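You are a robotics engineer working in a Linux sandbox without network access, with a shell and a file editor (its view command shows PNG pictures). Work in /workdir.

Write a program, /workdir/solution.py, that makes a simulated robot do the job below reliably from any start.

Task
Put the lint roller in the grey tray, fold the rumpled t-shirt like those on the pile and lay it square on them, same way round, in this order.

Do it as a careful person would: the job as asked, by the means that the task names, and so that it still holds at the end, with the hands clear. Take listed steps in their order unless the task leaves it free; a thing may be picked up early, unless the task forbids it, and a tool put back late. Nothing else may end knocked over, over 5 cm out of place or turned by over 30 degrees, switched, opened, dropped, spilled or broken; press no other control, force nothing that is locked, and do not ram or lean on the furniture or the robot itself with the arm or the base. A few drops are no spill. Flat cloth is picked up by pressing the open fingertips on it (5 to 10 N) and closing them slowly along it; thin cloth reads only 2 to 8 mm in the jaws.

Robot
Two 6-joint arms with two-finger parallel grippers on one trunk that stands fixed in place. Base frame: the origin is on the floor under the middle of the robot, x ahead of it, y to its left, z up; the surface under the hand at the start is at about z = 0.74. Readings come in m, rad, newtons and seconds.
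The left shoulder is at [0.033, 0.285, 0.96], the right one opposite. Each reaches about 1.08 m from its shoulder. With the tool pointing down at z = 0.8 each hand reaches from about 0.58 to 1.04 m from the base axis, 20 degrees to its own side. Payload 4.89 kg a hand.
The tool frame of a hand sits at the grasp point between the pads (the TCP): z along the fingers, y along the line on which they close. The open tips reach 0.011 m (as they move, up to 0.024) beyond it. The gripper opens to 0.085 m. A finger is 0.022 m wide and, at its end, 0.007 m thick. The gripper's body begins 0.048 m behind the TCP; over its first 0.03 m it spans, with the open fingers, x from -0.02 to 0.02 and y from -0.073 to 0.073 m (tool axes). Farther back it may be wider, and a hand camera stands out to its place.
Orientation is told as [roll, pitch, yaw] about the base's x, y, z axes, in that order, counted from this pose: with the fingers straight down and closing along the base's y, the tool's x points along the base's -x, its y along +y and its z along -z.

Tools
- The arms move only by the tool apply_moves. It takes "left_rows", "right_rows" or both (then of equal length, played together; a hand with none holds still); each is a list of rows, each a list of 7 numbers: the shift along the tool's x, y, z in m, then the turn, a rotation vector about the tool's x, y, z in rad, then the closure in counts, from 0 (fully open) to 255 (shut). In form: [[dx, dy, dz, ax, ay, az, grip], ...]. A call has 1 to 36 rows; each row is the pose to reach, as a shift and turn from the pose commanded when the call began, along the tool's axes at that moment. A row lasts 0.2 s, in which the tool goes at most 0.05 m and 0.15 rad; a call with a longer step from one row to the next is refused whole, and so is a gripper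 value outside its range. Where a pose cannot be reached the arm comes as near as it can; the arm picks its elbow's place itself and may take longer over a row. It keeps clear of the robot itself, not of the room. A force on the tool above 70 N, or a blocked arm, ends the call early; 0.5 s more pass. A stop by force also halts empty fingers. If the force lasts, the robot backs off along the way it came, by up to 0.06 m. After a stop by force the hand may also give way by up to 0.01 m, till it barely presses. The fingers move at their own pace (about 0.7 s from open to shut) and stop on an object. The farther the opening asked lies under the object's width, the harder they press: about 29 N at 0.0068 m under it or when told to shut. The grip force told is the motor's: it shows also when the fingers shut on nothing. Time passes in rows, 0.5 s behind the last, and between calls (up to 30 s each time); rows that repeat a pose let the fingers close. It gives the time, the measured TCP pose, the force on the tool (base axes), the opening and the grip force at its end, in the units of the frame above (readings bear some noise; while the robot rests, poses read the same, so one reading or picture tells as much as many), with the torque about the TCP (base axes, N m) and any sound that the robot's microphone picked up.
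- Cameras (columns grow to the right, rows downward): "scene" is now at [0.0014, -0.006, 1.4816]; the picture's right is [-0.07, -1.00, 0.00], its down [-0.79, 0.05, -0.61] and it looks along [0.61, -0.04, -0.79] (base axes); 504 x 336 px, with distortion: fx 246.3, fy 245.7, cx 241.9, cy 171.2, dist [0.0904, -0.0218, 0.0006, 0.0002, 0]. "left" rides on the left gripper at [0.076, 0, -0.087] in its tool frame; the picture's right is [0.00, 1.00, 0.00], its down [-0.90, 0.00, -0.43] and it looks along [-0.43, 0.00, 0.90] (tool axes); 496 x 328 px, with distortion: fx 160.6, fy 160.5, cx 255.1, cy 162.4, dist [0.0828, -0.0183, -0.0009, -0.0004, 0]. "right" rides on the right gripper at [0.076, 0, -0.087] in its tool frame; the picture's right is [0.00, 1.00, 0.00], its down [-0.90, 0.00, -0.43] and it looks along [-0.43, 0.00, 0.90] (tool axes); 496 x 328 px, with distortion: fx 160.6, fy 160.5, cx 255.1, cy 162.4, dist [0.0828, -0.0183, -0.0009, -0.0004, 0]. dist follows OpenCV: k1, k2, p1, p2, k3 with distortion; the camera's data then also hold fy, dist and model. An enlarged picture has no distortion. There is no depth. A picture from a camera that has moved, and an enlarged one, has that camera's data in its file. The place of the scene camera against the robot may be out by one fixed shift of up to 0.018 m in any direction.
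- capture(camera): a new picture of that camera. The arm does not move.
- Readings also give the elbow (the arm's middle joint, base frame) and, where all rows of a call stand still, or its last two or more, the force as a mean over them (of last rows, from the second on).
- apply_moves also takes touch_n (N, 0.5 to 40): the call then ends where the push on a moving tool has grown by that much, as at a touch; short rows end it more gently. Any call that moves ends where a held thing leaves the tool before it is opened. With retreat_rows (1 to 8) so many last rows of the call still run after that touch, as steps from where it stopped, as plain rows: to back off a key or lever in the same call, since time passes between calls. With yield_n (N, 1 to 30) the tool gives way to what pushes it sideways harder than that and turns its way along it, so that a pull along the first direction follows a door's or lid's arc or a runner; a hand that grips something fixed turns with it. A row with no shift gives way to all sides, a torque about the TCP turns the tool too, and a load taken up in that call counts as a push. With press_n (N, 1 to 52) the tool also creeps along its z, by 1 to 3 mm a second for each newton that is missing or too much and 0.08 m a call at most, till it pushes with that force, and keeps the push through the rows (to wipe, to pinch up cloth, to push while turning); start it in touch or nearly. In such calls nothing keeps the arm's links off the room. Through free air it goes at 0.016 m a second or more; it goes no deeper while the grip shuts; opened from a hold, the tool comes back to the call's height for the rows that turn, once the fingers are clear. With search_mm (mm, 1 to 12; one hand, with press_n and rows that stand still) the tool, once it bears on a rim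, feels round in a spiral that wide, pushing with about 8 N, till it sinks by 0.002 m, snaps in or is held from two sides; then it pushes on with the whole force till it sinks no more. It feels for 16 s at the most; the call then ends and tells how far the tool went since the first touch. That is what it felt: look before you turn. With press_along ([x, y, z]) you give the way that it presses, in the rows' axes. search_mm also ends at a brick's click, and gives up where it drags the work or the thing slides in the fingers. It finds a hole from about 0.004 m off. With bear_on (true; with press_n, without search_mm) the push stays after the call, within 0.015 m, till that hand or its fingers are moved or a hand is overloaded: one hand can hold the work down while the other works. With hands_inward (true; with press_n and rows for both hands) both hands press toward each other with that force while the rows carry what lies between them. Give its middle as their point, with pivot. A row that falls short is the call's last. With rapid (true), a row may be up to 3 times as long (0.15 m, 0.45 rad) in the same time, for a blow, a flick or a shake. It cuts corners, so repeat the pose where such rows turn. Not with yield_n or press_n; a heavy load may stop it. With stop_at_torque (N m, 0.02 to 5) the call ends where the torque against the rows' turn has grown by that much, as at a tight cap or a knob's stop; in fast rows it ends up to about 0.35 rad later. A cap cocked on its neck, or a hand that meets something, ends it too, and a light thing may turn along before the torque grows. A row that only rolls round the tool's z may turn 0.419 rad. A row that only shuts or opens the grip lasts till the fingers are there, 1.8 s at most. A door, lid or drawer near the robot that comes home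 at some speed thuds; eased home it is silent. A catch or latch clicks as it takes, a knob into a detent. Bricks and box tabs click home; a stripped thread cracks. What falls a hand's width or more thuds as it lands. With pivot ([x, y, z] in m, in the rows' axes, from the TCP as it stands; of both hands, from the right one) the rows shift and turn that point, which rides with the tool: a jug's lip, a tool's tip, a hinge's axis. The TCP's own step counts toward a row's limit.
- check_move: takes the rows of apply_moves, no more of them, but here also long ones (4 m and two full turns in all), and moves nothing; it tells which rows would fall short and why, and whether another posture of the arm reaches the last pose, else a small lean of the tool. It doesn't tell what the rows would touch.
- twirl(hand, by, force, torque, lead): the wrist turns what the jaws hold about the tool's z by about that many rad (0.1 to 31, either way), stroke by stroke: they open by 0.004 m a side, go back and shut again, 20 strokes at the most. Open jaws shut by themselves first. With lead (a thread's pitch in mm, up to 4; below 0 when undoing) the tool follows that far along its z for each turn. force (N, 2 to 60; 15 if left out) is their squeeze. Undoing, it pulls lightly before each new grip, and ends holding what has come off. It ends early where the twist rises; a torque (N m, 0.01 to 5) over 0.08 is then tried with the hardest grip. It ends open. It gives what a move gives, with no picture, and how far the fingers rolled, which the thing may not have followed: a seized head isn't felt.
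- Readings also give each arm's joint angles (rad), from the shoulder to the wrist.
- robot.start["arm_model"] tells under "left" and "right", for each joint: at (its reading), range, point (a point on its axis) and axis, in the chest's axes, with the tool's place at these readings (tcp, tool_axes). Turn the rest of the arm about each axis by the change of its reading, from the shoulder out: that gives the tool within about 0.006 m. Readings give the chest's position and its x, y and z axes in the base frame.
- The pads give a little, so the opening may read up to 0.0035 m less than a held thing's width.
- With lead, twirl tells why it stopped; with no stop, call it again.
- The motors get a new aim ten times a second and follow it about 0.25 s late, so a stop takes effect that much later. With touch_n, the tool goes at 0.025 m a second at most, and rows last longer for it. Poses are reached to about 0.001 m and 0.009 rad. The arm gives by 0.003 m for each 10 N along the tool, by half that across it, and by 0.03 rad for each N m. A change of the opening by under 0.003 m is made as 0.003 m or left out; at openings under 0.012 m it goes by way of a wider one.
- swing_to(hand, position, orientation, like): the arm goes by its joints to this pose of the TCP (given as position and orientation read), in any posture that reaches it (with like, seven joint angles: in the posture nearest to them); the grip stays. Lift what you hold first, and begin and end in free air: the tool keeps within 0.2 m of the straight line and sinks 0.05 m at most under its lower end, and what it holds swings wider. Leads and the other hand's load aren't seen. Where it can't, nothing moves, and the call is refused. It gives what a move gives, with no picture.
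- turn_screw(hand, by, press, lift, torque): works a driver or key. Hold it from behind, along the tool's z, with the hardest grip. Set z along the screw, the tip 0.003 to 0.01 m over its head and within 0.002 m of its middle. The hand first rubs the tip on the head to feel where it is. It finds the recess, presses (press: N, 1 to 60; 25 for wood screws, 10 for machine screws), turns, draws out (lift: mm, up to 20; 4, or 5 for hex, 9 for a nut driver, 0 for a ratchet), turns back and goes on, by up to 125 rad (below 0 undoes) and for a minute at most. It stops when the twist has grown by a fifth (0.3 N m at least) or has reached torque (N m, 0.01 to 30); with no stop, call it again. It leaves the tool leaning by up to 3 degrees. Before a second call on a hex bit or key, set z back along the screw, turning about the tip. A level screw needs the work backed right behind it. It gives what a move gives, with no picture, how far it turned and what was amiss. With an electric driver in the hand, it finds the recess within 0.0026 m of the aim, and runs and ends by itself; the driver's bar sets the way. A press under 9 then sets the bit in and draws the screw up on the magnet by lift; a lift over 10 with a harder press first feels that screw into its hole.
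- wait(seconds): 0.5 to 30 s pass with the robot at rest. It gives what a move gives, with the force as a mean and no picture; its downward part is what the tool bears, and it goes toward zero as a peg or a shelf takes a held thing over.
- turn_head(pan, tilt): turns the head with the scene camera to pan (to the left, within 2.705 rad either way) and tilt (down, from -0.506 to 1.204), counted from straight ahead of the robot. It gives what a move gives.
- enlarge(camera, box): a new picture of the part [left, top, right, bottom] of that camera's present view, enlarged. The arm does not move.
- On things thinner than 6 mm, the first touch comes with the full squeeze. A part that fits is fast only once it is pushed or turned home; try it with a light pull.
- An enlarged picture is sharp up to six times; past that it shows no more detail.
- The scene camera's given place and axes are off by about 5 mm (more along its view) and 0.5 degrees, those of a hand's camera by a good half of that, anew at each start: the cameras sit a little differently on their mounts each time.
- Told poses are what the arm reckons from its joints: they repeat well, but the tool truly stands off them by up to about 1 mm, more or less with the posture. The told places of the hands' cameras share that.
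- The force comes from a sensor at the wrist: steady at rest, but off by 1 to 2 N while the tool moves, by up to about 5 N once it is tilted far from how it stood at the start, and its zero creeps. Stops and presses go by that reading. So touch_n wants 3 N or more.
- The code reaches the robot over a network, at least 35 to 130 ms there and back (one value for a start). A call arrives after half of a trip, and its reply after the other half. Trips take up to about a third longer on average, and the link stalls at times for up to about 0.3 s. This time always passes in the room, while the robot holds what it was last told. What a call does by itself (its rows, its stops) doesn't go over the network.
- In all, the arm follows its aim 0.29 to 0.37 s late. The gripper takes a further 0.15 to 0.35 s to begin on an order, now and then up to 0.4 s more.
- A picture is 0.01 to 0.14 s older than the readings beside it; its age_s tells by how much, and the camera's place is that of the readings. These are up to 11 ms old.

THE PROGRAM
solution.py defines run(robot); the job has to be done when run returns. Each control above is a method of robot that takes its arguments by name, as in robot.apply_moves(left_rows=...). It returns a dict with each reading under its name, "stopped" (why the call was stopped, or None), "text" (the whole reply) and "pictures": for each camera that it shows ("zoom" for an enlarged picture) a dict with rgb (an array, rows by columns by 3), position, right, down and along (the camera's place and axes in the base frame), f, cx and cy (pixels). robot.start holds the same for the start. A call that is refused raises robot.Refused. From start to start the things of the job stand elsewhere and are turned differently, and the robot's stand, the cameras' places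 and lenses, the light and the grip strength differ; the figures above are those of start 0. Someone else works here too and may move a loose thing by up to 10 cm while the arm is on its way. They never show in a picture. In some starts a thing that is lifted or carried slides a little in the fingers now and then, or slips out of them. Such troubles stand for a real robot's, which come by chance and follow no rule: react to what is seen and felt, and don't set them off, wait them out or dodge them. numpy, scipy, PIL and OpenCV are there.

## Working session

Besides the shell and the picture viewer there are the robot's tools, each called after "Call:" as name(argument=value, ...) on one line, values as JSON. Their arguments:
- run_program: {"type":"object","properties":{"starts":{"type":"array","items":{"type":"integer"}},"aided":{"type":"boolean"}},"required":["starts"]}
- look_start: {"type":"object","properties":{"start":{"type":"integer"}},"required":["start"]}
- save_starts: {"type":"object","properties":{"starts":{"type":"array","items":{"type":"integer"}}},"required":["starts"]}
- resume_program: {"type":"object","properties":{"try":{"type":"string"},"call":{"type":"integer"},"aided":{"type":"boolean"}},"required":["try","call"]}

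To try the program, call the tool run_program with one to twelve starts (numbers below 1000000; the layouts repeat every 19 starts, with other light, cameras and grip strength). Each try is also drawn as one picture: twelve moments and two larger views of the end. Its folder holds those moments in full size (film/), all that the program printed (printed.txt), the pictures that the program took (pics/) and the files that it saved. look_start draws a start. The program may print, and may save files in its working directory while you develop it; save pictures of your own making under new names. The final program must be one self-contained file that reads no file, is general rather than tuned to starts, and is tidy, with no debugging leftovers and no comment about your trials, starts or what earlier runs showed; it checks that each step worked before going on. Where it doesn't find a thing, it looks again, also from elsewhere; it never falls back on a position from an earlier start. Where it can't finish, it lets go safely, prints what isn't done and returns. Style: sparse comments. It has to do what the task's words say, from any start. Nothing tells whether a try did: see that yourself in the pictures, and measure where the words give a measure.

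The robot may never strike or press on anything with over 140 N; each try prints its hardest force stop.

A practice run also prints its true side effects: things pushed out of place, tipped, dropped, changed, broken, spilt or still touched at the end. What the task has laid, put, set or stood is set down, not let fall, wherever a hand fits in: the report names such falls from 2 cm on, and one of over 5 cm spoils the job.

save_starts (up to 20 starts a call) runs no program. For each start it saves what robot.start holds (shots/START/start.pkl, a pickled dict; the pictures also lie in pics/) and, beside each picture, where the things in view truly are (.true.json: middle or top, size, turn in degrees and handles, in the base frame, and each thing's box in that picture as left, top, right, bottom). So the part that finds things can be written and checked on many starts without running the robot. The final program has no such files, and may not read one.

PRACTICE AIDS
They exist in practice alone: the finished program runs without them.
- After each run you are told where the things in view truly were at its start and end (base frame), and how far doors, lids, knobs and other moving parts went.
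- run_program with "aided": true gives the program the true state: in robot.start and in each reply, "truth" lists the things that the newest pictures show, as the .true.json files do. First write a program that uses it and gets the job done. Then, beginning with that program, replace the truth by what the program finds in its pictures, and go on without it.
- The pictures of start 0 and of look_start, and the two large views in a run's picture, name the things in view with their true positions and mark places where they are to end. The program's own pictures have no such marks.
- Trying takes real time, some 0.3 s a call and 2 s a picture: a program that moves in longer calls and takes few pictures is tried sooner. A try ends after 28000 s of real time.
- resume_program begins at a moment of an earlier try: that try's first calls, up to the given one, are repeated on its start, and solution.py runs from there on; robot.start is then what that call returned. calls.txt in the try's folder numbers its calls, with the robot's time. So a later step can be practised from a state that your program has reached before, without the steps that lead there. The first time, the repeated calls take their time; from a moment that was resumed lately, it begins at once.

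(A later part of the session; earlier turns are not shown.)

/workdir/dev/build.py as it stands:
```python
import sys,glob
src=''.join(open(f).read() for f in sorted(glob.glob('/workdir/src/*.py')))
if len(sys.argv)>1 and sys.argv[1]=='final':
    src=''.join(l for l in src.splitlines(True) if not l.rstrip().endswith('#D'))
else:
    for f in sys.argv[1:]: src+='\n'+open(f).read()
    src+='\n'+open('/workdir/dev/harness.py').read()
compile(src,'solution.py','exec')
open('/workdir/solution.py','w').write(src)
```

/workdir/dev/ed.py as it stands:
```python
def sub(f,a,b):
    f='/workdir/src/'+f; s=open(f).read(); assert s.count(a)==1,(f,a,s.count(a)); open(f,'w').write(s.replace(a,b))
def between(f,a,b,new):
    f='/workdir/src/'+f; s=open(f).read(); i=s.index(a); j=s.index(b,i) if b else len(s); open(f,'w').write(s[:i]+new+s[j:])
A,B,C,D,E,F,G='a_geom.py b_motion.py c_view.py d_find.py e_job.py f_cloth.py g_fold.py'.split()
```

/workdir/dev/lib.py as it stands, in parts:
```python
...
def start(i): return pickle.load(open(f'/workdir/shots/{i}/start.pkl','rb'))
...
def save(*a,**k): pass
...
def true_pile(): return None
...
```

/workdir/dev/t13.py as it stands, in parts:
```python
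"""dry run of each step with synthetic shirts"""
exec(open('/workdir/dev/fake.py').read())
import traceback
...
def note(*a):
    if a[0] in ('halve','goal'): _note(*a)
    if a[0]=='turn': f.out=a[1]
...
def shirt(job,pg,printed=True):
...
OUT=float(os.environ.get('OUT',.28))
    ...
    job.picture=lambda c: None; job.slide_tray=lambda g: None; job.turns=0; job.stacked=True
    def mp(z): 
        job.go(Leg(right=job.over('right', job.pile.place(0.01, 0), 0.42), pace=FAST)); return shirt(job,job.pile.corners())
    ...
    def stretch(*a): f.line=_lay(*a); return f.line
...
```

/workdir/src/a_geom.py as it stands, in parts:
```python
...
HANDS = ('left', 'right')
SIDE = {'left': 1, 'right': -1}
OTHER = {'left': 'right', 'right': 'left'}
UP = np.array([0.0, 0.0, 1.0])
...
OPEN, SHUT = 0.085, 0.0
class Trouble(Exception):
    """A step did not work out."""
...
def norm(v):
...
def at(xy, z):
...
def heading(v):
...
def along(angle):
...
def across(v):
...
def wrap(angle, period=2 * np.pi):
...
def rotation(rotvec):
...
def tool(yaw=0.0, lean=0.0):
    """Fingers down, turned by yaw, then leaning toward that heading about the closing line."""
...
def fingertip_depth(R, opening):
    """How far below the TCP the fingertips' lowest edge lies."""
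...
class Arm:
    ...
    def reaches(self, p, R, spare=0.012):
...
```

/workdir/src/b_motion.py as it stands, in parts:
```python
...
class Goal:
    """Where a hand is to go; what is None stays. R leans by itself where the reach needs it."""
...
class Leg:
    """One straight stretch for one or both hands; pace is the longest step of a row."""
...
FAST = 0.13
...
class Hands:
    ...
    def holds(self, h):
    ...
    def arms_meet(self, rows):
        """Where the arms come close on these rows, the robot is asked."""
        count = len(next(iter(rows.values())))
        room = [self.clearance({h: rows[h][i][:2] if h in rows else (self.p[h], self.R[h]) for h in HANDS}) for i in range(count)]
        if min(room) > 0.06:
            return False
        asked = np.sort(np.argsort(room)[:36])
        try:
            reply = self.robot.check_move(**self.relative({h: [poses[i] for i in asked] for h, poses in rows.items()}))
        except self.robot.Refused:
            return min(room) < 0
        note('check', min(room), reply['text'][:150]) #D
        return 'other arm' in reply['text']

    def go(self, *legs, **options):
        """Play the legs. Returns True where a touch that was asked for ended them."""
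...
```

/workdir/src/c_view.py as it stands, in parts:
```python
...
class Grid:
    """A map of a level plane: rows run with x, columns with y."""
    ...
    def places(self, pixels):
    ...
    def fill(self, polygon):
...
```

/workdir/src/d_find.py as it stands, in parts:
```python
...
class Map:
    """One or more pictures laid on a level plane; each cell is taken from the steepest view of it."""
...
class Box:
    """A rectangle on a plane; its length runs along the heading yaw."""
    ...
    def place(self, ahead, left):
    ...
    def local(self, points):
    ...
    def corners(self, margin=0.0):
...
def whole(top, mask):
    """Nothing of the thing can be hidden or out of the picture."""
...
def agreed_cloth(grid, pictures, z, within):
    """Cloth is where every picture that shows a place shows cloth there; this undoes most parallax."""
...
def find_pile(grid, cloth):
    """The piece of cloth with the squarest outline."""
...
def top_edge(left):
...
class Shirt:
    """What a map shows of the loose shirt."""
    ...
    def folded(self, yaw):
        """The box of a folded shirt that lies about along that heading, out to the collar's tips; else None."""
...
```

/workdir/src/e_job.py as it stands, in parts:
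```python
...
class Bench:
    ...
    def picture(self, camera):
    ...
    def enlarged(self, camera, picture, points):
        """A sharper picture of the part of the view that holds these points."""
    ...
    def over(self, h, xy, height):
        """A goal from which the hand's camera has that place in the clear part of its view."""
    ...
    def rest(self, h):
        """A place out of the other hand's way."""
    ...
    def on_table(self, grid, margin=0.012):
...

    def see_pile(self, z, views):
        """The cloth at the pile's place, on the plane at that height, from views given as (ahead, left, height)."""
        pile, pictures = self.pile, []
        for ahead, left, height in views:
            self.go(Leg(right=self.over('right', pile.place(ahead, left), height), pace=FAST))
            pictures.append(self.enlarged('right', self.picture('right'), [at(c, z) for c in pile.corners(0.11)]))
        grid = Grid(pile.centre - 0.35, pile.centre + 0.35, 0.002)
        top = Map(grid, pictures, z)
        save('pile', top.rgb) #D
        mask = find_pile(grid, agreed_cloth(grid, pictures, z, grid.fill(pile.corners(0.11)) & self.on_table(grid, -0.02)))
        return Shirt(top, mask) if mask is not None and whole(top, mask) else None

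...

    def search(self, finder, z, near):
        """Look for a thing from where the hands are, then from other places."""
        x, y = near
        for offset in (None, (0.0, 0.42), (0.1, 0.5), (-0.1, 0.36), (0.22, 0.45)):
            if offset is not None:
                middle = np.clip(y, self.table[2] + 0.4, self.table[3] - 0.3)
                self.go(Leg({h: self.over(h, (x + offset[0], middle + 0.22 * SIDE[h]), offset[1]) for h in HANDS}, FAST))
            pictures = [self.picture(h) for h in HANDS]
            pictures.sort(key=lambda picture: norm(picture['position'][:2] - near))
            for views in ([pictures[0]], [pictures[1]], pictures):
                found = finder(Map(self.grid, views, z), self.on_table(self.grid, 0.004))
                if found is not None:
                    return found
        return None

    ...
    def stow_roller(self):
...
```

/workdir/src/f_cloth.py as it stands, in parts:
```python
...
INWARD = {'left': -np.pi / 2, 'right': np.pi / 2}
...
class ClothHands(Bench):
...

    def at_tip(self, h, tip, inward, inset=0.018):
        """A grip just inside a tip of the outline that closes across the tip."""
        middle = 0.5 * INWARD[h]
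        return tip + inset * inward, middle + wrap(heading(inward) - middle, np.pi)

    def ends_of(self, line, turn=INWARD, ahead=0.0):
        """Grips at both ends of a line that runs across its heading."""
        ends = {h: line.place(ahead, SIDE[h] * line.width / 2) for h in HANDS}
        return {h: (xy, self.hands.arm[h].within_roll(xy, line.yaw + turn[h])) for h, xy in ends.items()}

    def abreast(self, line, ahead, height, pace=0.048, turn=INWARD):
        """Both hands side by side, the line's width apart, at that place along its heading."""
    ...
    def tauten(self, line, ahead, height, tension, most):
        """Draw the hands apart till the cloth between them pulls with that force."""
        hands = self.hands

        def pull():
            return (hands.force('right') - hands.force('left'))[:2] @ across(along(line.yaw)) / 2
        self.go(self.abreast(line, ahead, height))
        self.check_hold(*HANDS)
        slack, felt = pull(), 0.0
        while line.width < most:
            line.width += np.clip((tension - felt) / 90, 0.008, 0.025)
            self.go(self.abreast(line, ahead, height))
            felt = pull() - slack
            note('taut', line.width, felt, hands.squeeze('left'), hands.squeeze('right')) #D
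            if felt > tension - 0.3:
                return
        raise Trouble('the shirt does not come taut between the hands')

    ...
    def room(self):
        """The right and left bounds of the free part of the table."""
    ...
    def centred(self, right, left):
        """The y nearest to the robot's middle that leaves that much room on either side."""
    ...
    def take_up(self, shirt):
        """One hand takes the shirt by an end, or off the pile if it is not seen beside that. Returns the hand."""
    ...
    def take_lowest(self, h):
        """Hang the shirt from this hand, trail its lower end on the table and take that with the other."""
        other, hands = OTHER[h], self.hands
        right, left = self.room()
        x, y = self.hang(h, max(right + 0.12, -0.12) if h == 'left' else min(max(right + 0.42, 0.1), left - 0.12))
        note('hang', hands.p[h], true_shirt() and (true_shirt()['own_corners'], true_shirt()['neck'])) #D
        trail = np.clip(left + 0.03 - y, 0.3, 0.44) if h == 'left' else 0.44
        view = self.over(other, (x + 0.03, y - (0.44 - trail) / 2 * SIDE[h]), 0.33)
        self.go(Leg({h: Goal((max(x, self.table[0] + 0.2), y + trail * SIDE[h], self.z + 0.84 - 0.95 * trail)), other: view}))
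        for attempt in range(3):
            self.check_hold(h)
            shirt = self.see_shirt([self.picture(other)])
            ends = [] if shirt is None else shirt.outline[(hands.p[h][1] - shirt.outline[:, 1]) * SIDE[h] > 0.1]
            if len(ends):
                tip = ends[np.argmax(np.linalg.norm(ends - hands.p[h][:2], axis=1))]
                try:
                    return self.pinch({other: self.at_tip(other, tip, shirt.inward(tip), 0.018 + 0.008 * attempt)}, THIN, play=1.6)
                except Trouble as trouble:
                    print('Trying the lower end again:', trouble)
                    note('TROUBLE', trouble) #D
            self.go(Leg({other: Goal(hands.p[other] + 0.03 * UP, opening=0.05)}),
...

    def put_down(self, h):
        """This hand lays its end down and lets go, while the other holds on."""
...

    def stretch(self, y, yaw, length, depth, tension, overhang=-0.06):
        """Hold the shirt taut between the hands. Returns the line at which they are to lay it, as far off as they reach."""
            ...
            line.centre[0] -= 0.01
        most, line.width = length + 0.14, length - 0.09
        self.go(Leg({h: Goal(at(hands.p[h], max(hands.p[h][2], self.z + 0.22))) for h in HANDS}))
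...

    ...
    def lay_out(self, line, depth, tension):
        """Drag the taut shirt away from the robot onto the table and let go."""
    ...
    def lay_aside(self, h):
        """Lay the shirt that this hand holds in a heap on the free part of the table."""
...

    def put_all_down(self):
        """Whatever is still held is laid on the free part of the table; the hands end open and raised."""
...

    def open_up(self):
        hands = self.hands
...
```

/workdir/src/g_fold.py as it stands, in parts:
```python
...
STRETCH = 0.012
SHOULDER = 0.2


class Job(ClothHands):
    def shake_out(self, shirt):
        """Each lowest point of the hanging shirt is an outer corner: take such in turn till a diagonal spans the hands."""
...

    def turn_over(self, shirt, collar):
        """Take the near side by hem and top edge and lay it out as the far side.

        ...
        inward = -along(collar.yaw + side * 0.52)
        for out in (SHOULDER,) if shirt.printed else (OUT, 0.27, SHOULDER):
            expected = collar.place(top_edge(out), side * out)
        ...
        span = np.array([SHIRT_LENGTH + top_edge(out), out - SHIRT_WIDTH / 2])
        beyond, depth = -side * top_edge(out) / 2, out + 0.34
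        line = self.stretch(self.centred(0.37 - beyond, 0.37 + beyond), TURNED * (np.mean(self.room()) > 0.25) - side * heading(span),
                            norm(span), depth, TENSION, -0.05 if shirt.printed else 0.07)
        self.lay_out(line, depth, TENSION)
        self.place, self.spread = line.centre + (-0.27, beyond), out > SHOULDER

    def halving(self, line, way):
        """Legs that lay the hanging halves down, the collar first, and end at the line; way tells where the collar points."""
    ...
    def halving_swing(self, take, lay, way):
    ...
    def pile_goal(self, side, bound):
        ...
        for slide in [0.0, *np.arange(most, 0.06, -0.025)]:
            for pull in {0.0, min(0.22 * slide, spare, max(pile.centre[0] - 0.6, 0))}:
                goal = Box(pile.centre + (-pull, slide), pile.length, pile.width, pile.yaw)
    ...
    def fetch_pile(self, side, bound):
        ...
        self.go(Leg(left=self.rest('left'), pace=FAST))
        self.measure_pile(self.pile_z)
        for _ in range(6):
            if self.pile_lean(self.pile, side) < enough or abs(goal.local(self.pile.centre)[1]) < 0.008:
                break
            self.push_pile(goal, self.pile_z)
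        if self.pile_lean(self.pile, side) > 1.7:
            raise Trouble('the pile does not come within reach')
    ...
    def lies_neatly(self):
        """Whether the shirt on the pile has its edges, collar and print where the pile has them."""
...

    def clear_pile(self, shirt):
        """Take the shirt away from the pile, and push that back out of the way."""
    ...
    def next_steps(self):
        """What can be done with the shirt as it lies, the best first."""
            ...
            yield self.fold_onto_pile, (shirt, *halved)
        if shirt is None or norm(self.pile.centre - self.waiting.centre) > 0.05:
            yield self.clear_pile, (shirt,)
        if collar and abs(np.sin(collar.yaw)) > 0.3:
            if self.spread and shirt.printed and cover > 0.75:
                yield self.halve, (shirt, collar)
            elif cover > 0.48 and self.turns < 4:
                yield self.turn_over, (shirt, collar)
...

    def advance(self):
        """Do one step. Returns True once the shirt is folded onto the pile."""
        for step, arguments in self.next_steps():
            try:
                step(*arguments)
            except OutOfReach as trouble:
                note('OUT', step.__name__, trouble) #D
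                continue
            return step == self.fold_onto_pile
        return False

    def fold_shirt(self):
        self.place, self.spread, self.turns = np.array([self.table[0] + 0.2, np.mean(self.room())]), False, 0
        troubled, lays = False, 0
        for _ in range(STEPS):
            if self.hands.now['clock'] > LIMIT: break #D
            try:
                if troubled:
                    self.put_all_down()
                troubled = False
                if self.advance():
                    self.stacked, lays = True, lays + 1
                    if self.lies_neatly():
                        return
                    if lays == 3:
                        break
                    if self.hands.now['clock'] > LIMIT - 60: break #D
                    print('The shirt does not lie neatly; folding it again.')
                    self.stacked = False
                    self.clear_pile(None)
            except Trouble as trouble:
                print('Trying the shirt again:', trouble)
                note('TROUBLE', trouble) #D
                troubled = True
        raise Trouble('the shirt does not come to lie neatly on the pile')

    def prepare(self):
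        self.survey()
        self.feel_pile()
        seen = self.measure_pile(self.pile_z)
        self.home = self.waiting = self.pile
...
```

View /workdir/v/m.png

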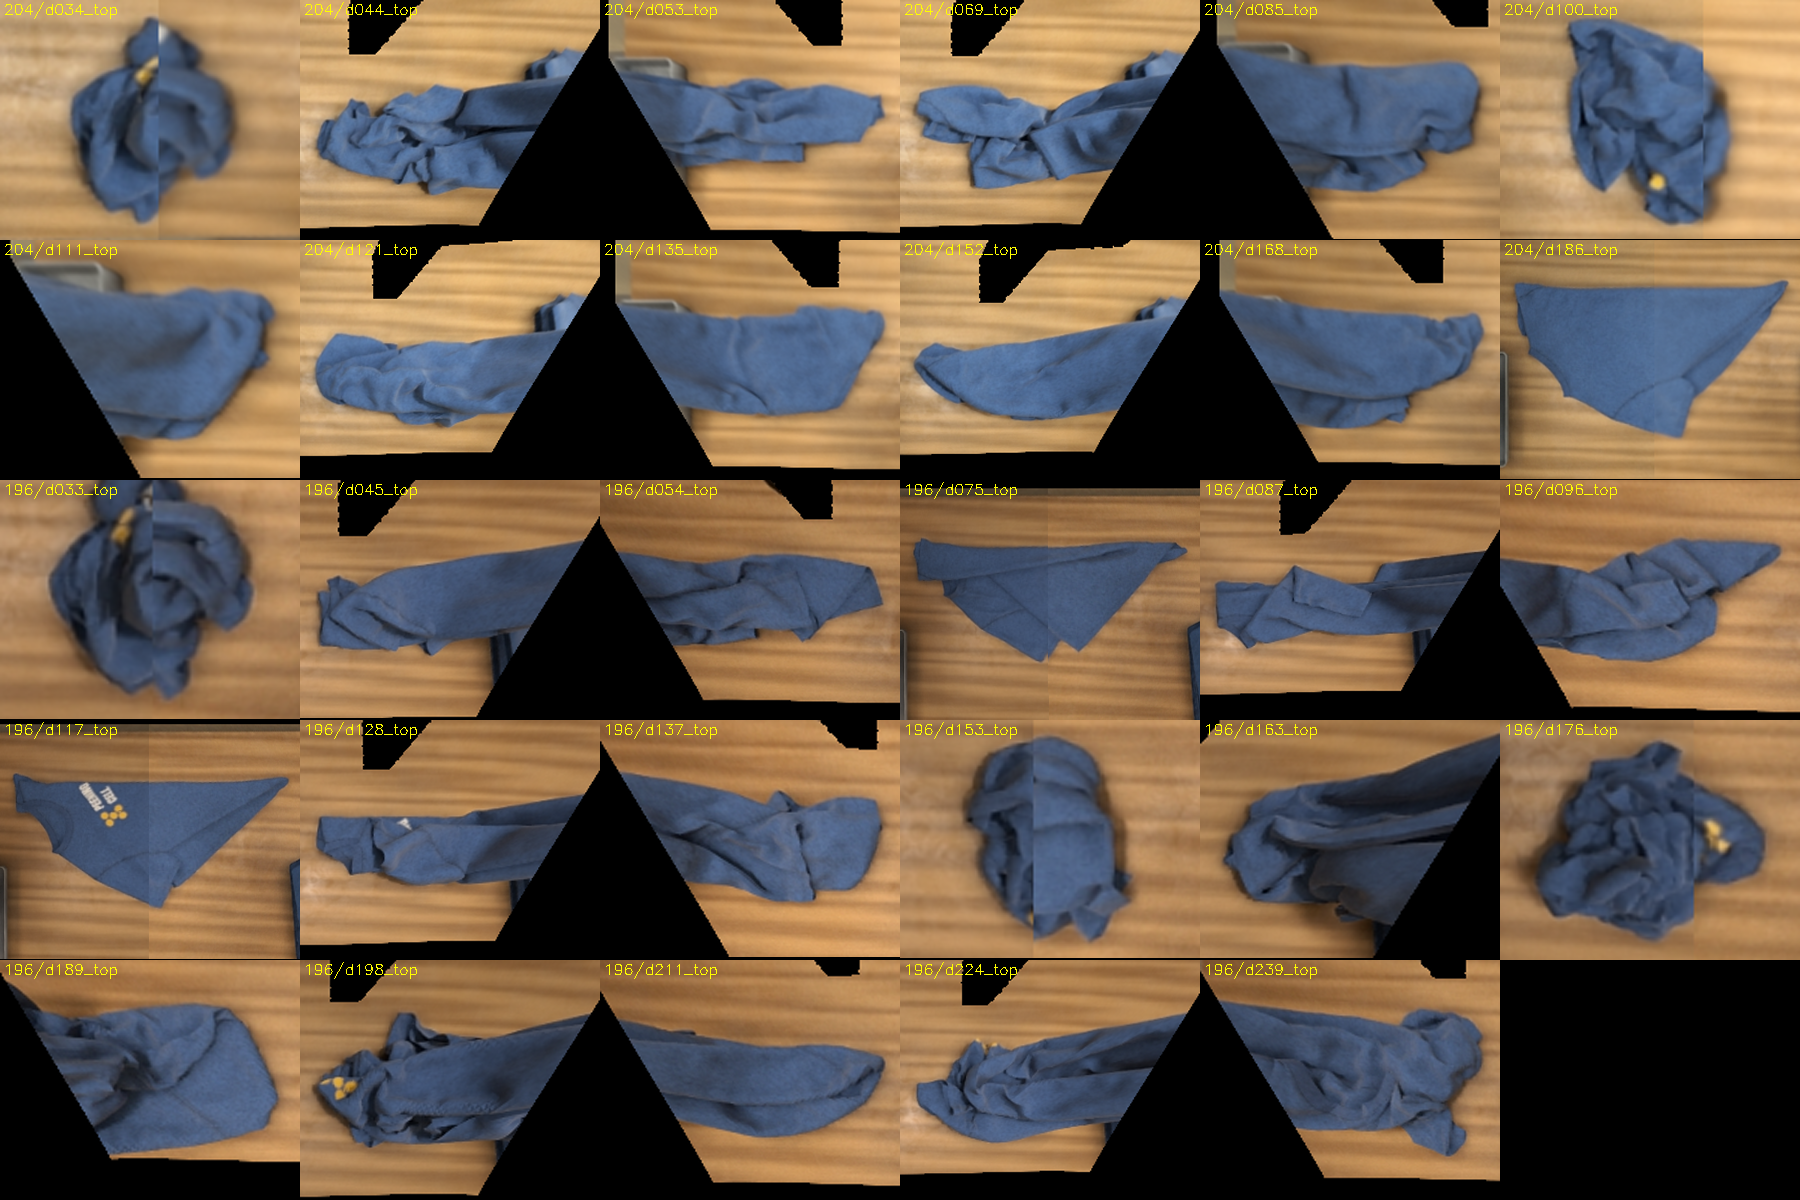

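```bash
cd /workdir && cat > /tmp/e.py <<'EOF'
exec(open('/workdir/dev/ed.py').read())
# pile
between(E,'    def see_pile(','    def search(','''    def see_pile(self, z, views, bound=np.inf):
        """The cloth at the pile's place and right of that bound, on the plane at height z; views are (ahead, left, height)."""
        pile, pictures = self.pile, []
        for ahead, left, height in views:
            self.go(Leg(right=self.over('right', pile.place(ahead, left), height), pace=FAST))
            pictures.append(self.enlarged('right', self.picture('right'), [at(c, z) for c in pile.corners(0.11)]))
        grid = Grid(pile.centre - 0.35, pile.centre + 0.35, 0.002)
        top = Map(grid, pictures, z)
        save('pile', top.rgb) #D
        within = grid.fill(pile.corners(0.11)) & self.on_table(grid, -0.02) & (grid.xy[..., 1] < bound - 0.016)
        mask = find_pile(grid, agreed_cloth(grid, pictures, z, within))
        return Shirt(top, mask) if mask is not None and whole(top, mask) else None

    def measure_pile(self, z, bound=np.inf):
        """Find the outline of the pile's top, which is at about that height."""
        for view in ((0.01, 0, 0.42), (-0.04, 0.12, 0.5), (0.07, -0.06, 0.5)):
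            seen = self.see_pile(z - 0.004, [view], bound)
            box = seen and seen.folded(self.pile.yaw)
            if box is not None:
                self.pile = box
                note('pile', box.centre, box.length, box.width, np.degrees(box.yaw), z, seen.printed and box.local(seen.print_at), 1e4 * seen.print_area, true_pile()) #D
                return seen
        raise Trouble('the pile is not in sight')

    def pushing_pose(self, ends, yaw, way):
        """Orientation, opening and height with which both fingers push the lowest shirt between these places."""
        arm = self.hands.arm['right']
        for tilt in np.arange(0, 0.61, 0.03):
            R = rotation(-tilt * at(across(along(yaw)), 0)) @ tool(yaw + way * np.pi / 2)
            opening = min(OPEN, STEP / max(np.sin(tilt), 0.01))
            z = self.z + 0.003 + fingertip_depth(R, opening)
            if all(arm.reaches(at(xy, z + dz), R) for xy in ends for dz in (0, 0.06)):
                return R, opening, z
        raise Trouble('the side of the pile is out of reach')

    def push_pile(self, goal, z, bound=np.inf):
        """Push the pile sideways toward that box with the flats of the fingers, then look at it."""
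        pile = self.pile
        yaw = pile.yaw + np.clip(wrap(goal.yaw - pile.yaw), -0.2, 0.2)
        ahead = along(yaw)
        sideways = (goal.centre - pile.centre) @ across(ahead)
        way, distance = np.sign(sideways), abs(sideways)
        normal = way * across(ahead)
        drift = np.clip((goal.centre - pile.centre) @ ahead / distance, -DRIFT, DRIFT)
        contact = pile.place(0.008 - SHARE * drift * pile.width, -way * pile.width / 2)
        path = normal + drift * ahead
        begin = contact - 0.045 * normal
        R, opening, level = self.pushing_pose([begin, contact + distance * path], yaw, way)
        if R[2, 2] > -0.999:
            distance = min(distance, 0.1)
        end = contact + distance * path - 0.014 * normal
        note('push', distance, drift, np.arccos(-R[2, 2]), opening) #D
        self.go(Leg(left=self.rest('left'), right=Goal(at(begin, level + 0.14), R, opening), pace=FAST),
                Leg(right=Goal(at(begin, level + 0.05))))
        if self.go(Leg(right=Goal(at(begin, level))), touch_n=6):
            end = begin
        else:
            self.go(Leg(right=Goal(at(contact - 0.014 * normal, level)), pace=0.012), Leg(right=Goal(at(end, level)), pace=0.018))
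            self.pile = Box(pile.centre + distance * path, pile.length, pile.width, yaw)
        self.go(Leg(right=Goal(at(end - 0.03 * normal, level + 0.01))), Leg(right=Goal(at(end - 0.04 * normal, level + 0.15))))
        self.measure_pile(z, bound)

    def bring_pile(self, goal, z):
        """A push drifts only so far lengthwise, so a lengthwise error is taken out in a zigzag."""
        for _ in range(8):
            ahead, left = goal.local(self.pile.centre)
            if abs(left) < 0.018 and abs(ahead) < 0.03:
                return
            zigzag = abs(ahead) > 0.025 + DRIFT * abs(left) and left < 0.03
            self.push_pile(Box(goal.place(ahead / 2, 0.12), 0, 0, goal.yaw) if zigzag else goal, z)
        if norm(self.pile.centre - goal.centre) > 0.04:
            raise Trouble('the pile does not come to its place')

''')
sub(G,'''        self.measure_pile(self.pile_z)
        for _ in range(6):''','''        self.measure_pile(self.pile_z, bound)
        for _ in range(6):''')
sub(G,"self.push_pile(goal, self.pile_z)\n        if","self.push_pile(goal, self.pile_z, bound)\n        if")
sub(G,"min(0.22 * slide, spare","min(DRIFT * slide, spare")
# cloth
between(F,'    def at_tip(','    def ends_of(','''    def at_tip(self, h, tip, inward, inset=0.018):
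        """A grip just inside a tip of the outline that closes across the tip, the open fingers clear of pile and tray."""
        spot, middle = tip + inset * inward, 0.5 * INWARD[h]
        for box in (self.pile, self.tray):
            ahead, left = box.local(spot)
            if abs(ahead) < box.length / 2 + 0.02:
                spot = box.place(ahead, np.sign(left) * max(abs(left), box.width / 2 + 0.042))
        return spot, middle + wrap(heading(inward) - middle, np.pi)

''')
sub(F,"line.width += np.clip((tension - felt) / 90, 0.008, 0.025)","line.width += 0.026 if felt < 0.5 else np.clip((tension - felt) / 90, 0.008, 0.025)")
sub(F,"self.z + 0.84 - 0.95 * trail)","self.z + 0.8 - 0.76 * trail)")
sub(F,"def stretch(self, y, yaw, length, depth, tension, overhang=-0.06):","def stretch(self, y, yaw, length, slack, depth, tension, overhang=-0.06):")
sub(F,"length + 0.14, length - 0.09","length + 0.14, length - slack")
between(F,'    def put_all_down(','    def open_up(','''    def keep_hold(self):
        """After a mishap: one hand at most holds on, and only where the shirt is in the air. Returns that hand."""
        hands = self.hands
        holding = [h for h in HANDS if hands.holds(h)]
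        self.go(Leg({h: Goal(hands.p[h] + 0.03 * UP, opening=None if h in holding else 0.05) for h in HANDS}))
        if not any(hands.p[h][2] > self.z + 0.16 or hands.p[h][1] < self.room()[0] for h in holding):
            if holding:
                self.go(Leg({h: Goal(at(hands.p[h], self.z + 0.045)) for h in holding}))
            self.open_up()
            return None
        h = max(holding, key=lambda h: hands.p[h][2])
        self.go(Leg({OTHER[h]: Goal(opening=0.05)}), Leg({OTHER[h]: Goal(at(hands.p[OTHER[h]], max(hands.p[OTHER[h]][2], self.z + 0.25)))}),
                Leg({OTHER[h]: self.rest(OTHER[h])}))
        return h if hands.holds(h) else None

    def put_all_down(self):
        """Whatever is still held is laid on the free part of the table; the hands end open and raised."""
        h = self.keep_hold()
        if h is not None:
            self.lay_aside(h)
        self.open_up()

''')
between(G,'    def shake_out(','    def turn_over(','''    def shake_out(self, shirt, h=None):
        """The lowest point of the hanging shirt is an outer corner: take such in turn till a diagonal spans the hands."""
        h = h or self.take_up(shirt)
        self.spread, self.turns = False, 0
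        turned = float(np.clip(np.mean(self.room()) - 0.12, 0, 0.27))
        for regrips in range(4):
            if regrips:
                self.put_down(h)
                h = OTHER[h]
            self.take_lowest(h)
            line = self.stretch(self.centred(0.38, 0.38), turned, 0.78, 0.2 if regrips else 0.23, 0.44, 2.1)
            if line.width > 0.72:
                break
        self.lay_out(line, 0.44, 1.7)
        self.place = line.place(-0.2, 0)

''')
sub(G,"""        line = self.stretch(self.centred(0.37 - beyond, 0.37 + beyond), TURNED * (np.mean(self.room()) > 0.25) - side * heading(span),
                            norm(span), depth,""","""        line = self.stretch(self.centred(0.37 - 0.025 * side, 0.37 + 0.025 * side), TURNED * (np.mean(self.room()) > 0.25) - side * heading(span),
                            norm(span), 0.08, depth,""")
sub(G,"beyond, depth = -side * top_edge(out) / 2, out + 0.34","depth = out + 0.34")
sub(G,"line.centre + (-0.27, beyond), out","line.centre + (-0.27, 0.03 * side), out")
sub(G,"else (OUT, 0.27, SHOULDER):","else (SLEEVE, SLEEVE - 0.03, SHOULDER):")
sub(G,"SHOULDER = 0.2\n","SHOULDER, SLEEVE = 0.2, 0.28\n")
sub(G,"""            if self.spread and shirt.printed and cover > 0.75:
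                yield self.halve, (shirt, collar)
            elif cover > 0.48 and self.turns < 4:""","""            if self.spread and shirt.printed and cover > (0.9 if self.turns < 2 else 0.84):
                yield self.halve, (shirt, collar)
            if cover > 0.35 and self.turns < 5:""")
between(G,'    def advance(','    def prepare(','''    def advance(self):
        """Do one step. Returns True once the shirt is folded onto the pile."""
        for step, arguments in self.next_steps():
            try:
                step(*arguments)
            except OutOfReach as trouble:
                note('OUT', step.__name__, trouble) #D
                continue
            return step == self.fold_onto_pile
        return False

    def recover(self, mishaps):
        """Go on with the shirt as it hangs, where that can be done; let go of it if mishaps repeat."""
        if mishaps > 2:
            self.open_up()
        elif mishaps > 1 or self.pile_fetched():
            self.put_all_down()
        else:
            h = self.keep_hold()
            if h is not None:
                self.shake_out(None, h)

    def fold_shirt(self):
        self.place, self.spread, self.turns = np.array([self.table[0] + 0.2, np.mean(self.room())]), False, 0
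        mishaps, lays = 0, 0
        for _ in range(STEPS):
            if self.hands.now['clock'] > LIMIT: break #D
            try:
                if mishaps:
                    self.recover(mishaps)
                mishaps = 0
                if self.advance():
                    self.stacked, lays = True, lays + 1
                    if self.lies_neatly():
                        return
                    if lays == 3:
                        break
                    if self.hands.now['clock'] > LIMIT - 150: break #D
                    print('The shirt does not lie neatly; folding it again.')
                    self.stacked = False
                    self.clear_pile(None)
            except Trouble as trouble:
                print('Trying the shirt again:', trouble)
                note('TROUBLE', trouble) #D
                mishaps += 1
        raise Trouble('the shirt does not come to lie neatly on the pile')

''')
sub(G,"if shirt is None or norm(self.pile.centre - self.waiting.centre) > 0.05:","if shirt is None or self.pile_fetched():")
sub(G,"    def clear_pile(","""    def pile_fetched(self):
        return norm(self.pile.centre - self.waiting.centre) > 0.05

    def clear_pile(""")
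EOF
python3 /tmp/e.py
cat > dev/p.py <<'EOF'
import os, re
NUMBER = int(re.search(r'start(\d+)', os.getcwd()).group(1)) if 'start' in os.getcwd() else 0
START = NUMBER % 19
STEPS, LIMIT = 30, 600
LONGER, WIDER, SPREAD = -0.014, -0.012, 0.2
TENSION, TURNED = 2.5, 0.1
DRIFT, SHARE, STEP = 0.15, 0.3, 0.01
EOF
cat > dev/e13.py <<'EOF'
def run(robot):
    global DRIFT, SHARE, STEP
    job = Job(robot); k = (NUMBER - 380) // 19
    job.prepare(); job.stow_roller()
    drift, SHARE = [(0, .3), (-.1, .3), (-.2, .3), (-.2, .5), (-.3, .4), (.2, .5)][k]
    DRIFT = max(abs(drift), 0.001) + 0.02
    note('variant', drift, SHARE)
    slide = 0.26 if START == 1 else 0.22
    goal = Box(job.pile.place(drift * slide, slide), 0, 0, job.pile.yaw); note('want', goal.centre)
    try:
        for _ in range(4):
            if abs(goal.local(job.pile.centre)[1]) > 0.01: job.push_pile(goal, job.pile_z, -0.25)
        note('back'); job.bring_pile(job.home, job.pile_z)
    except Trouble as t: note('TROUBLE', t)
    if START == 5:
        job.table = (0.42, 1.17, -0.35, 0.95)
        take, lay = [(((0.674, 0.3255), .395, -87.65), (0.695, 0.318)), (((0.643, 0.361), .362, -82.1), (0.641, 0.371)), (((0.62, 0.36), .4, -90), (0.62, 0.4)),
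                     (((0.7, 0.3), .4, -93), (0.66, 0.33)), (((0.66, 0.25), .4, -90), (0.66, 0.3)), (((0.6, 0.3), .4, -85), (0.62, 0.36))][k]
        take, lay = Box(take[0], 0, take[1], np.radians(take[2])), Box(lay, 0, take[1], -np.pi / 2)
        try:
            job.go(Leg({h: job.over(h, (0.65, 0.35 + 0.21 * SIDE[h]), 0.42) for h in HANDS}, FAST))
            job.go(job.abreast(take, 0, 0.13))
            first, *legs = job.halving(lay, 1)
            job.go(*job.halving_swing(take, lay, 1), first); note('swung', [np.arccos(-job.hands.R[h][2, 2]) for h in HANDS])
            job.go(legs[0], job.abreast(lay, 0.02, 0.14)); note('laid', [np.arccos(-job.hands.R[h][2, 2]) for h in HANDS])
        except Trouble as t: note('TROUBLE', t)
EOF
python3 dev/build.py dev/p.py dev/e13.py; python3 - <<'EOF'
s=open('/workdir/dev/fake.py').read()
if 'check_move' not in s: open('/workdir/dev/fake.py','a').write("    def check_move(s,**k): return {'text':'every row is in reach'}\n")
s=open('/workdir/dev/t13.py').read().replace('def mp(z):','def mp(z,b=0):').replace("if a[0] in ('halve','goal')","if a[0] in ('halve','goal','push')"); open('/workdir/dev/t13.py','w').write(s)
EOF
TWO=1 python3 dev/t13.py 5 1 2>&1 | cut -c1-220
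```

```text
===== 5 -1
   first: line [ 0.98 -0.07] sleeve [0.56 0.07] near 0.42
   open: out 0.28 collar [ 0.73 -0.41] room [-0.5   0.31] cover 1.0
# halve [array([ 0.52759862, -0.06934994]), array([ 0.92759831, -0.06984955])] -90.072 [0.7   0.256] -90.0 1.0
# goal [ 0.735 -0.275] 0.64
# push 0.36 0.0 0.0 0.085
# push 0.36 0.0 0.0 0.085
   pile [0. 0.]
clock 243 145 [('room', 0), ('shake', 124), ('turn', 25), ('turn2', 24), ('halve', 19), ('pile', 38), ('redo', 0), ('home', 12)] cpu 4.0
===== 5 1
   first: line [ 0.98 -0.07] sleeve [ 0.56 -0.21] near 0.42
   open: out 0.28 collar [0.73 0.29] room [-0.5   0.31] cover 1.0
# halve [array([ 0.52726959, -0.04803137]), array([ 0.92726893, -0.04730588])] 90.104 [0.7   0.256] -90.0 1.0
# goal [ 0.735 -0.275] 0.64
# push 0.36 0.0 0.0 0.085
# push 0.36 0.0 0.0 0.085
   pile [0. 0.]
clock 249 146 [('room', 0), ('shake', 124), ('turn', 25), ('turn2', 24), ('halve', 25), ('pile', 38), ('redo', 0), ('home', 12)] cpu 4.0
===== 1 -1
   first: line [ 1.06 -0.12] sleeve [0.64 0.02] near 0.57
   open: out 0.2 collar [ 0.83 -0.44] room [-0.55  0.26] cover 1.0
Traceback (most recent call last):
  File "/workdir/src/g_fold.py", line 104, in halve
    take, lay, way = self.halving_plan(spots, side)
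                     ~~~~~~~~~~~~~~~~~^^^^^^^^^^^^^
  File "/workdir/dev/t13.py", line 57, in plan
    def plan(*a): f.plan=_plan(*a); return f.plan
                         ~~~~~^^^^
  File "/workdir/src/g_fold.py", line 93, in halving_plan
    raise OutOfReach('the middle of the shirt is out of reach')
OutOfReach: the middle of the shirt is out of reach
clock 178 110 [('room', 0), ('shake', 127), ('turn', 26), ('turn2', 25)] cpu 3.7
===== 1 1
   first: line [ 1.06 -0.12] sleeve [ 0.64 -0.26] near 0.57
   open: out 0.25 collar [0.81 0.23] room [-0.55  0.26] cover 1.0
# halve [array([ 0.613     , -0.10471369]), array([ 1.013     , -0.10471369])] 90.0 [0.75  0.215] -90.0 1.0
# goal [ 0.793 -0.296] 0.96
# push 0.1 -0.119 0.12 0.084
# push 0.298 -0.119 0.0 0.085
# push 0.398 0.119 0.0 0.085
   pile [0. 0.]
clock 261 151 [('room', 0), ('shake', 127), ('turn', 26), ('turn2', 25), ('halve', 25), ('pile', 45), ('redo', 0), ('home', 13)] cpu 5.5
```

```bash
cd /workdir && cat dev/e13.py && cat dev/p.py && wc -l src/*.py
```

```text
def run(robot):
    global DRIFT, SHARE, STEP
    job = Job(robot); k = (NUMBER - 380) // 19
    job.prepare(); job.stow_roller()
    drift, SHARE = [(0, .3), (-.1, .3), (-.2, .3), (-.2, .5), (-.3, .4), (.2, .5)][k]
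    DRIFT = max(abs(drift), 0.001) + 0.02
    note('variant', drift, SHARE)
    slide = 0.26 if START == 1 else 0.22
    goal = Box(job.pile.place(drift * slide, slide), 0, 0, job.pile.yaw); note('want', goal.centre)
    try:
        for _ in range(4):
            if abs(goal.local(job.pile.centre)[1]) > 0.01: job.push_pile(goal, job.pile_z, -0.25)
        note('back'); job.bring_pile(job.home, job.pile_z)
    except Trouble as t: note('TROUBLE', t)
    if START == 5:
        job.table = (0.42, 1.17, -0.35, 0.95)
        take, lay = [(((0.674, 0.3255), .395, -87.65), (0.695, 0.318)), (((0.643, 0.361), .362, -82.1), (0.641, 0.371)), (((0.62, 0.36), .4, -90), (0.62, 0.4)),
                     (((0.7, 0.3), .4, -93), (0.66, 0.33)), (((0.66, 0.25), .4, -90), (0.66, 0.3)), (((0.6, 0.3), .4, -85), (0.62, 0.36))][k]
        take, lay = Box(take[0], 0, take[1], np.radians(take[2])), Box(lay, 0, take[1], -np.pi / 2)
        try:
            job.go(Leg({h: job.over(h, (0.65, 0.35 + 0.21 * SIDE[h]), 0.42) for h in HANDS}, FAST))
            job.go(job.abreast(take, 0, 0.13))
            first, *legs = job.halving(lay, 1)
            job.go(*job.halving_swing(take, lay, 1), first); note('swung', [np.arccos(-job.hands.R[h][2, 2]) for h in HANDS])
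            job.go(legs[0], job.abreast(lay, 0.02, 0.14)); note('laid', [np.arccos(-job.hands.R[h][2, 2]) for h in HANDS])
        except Trouble as t: note('TROUBLE', t)
import os, re
NUMBER = int(re.search(r'start(\d+)', os.getcwd()).group(1)) if 'start' in os.getcwd() else 0
START = NUMBER % 19
STEPS, LIMIT = 30, 600
LONGER, WIDER, SPREAD = -0.014, -0.012, 0.2
TENSION, TURNED = 2.5, 0.1
DRIFT, SHARE, STEP = 0.15, 0.3, 0.01
  148 src/a_geom.py
  164 src/b_motion.py
  109 src/c_view.py
  299 src/d_find.py
  313 src/e_job.py
  303 src/f_cloth.py
  331 src/g_fold.py
 1667 total
```

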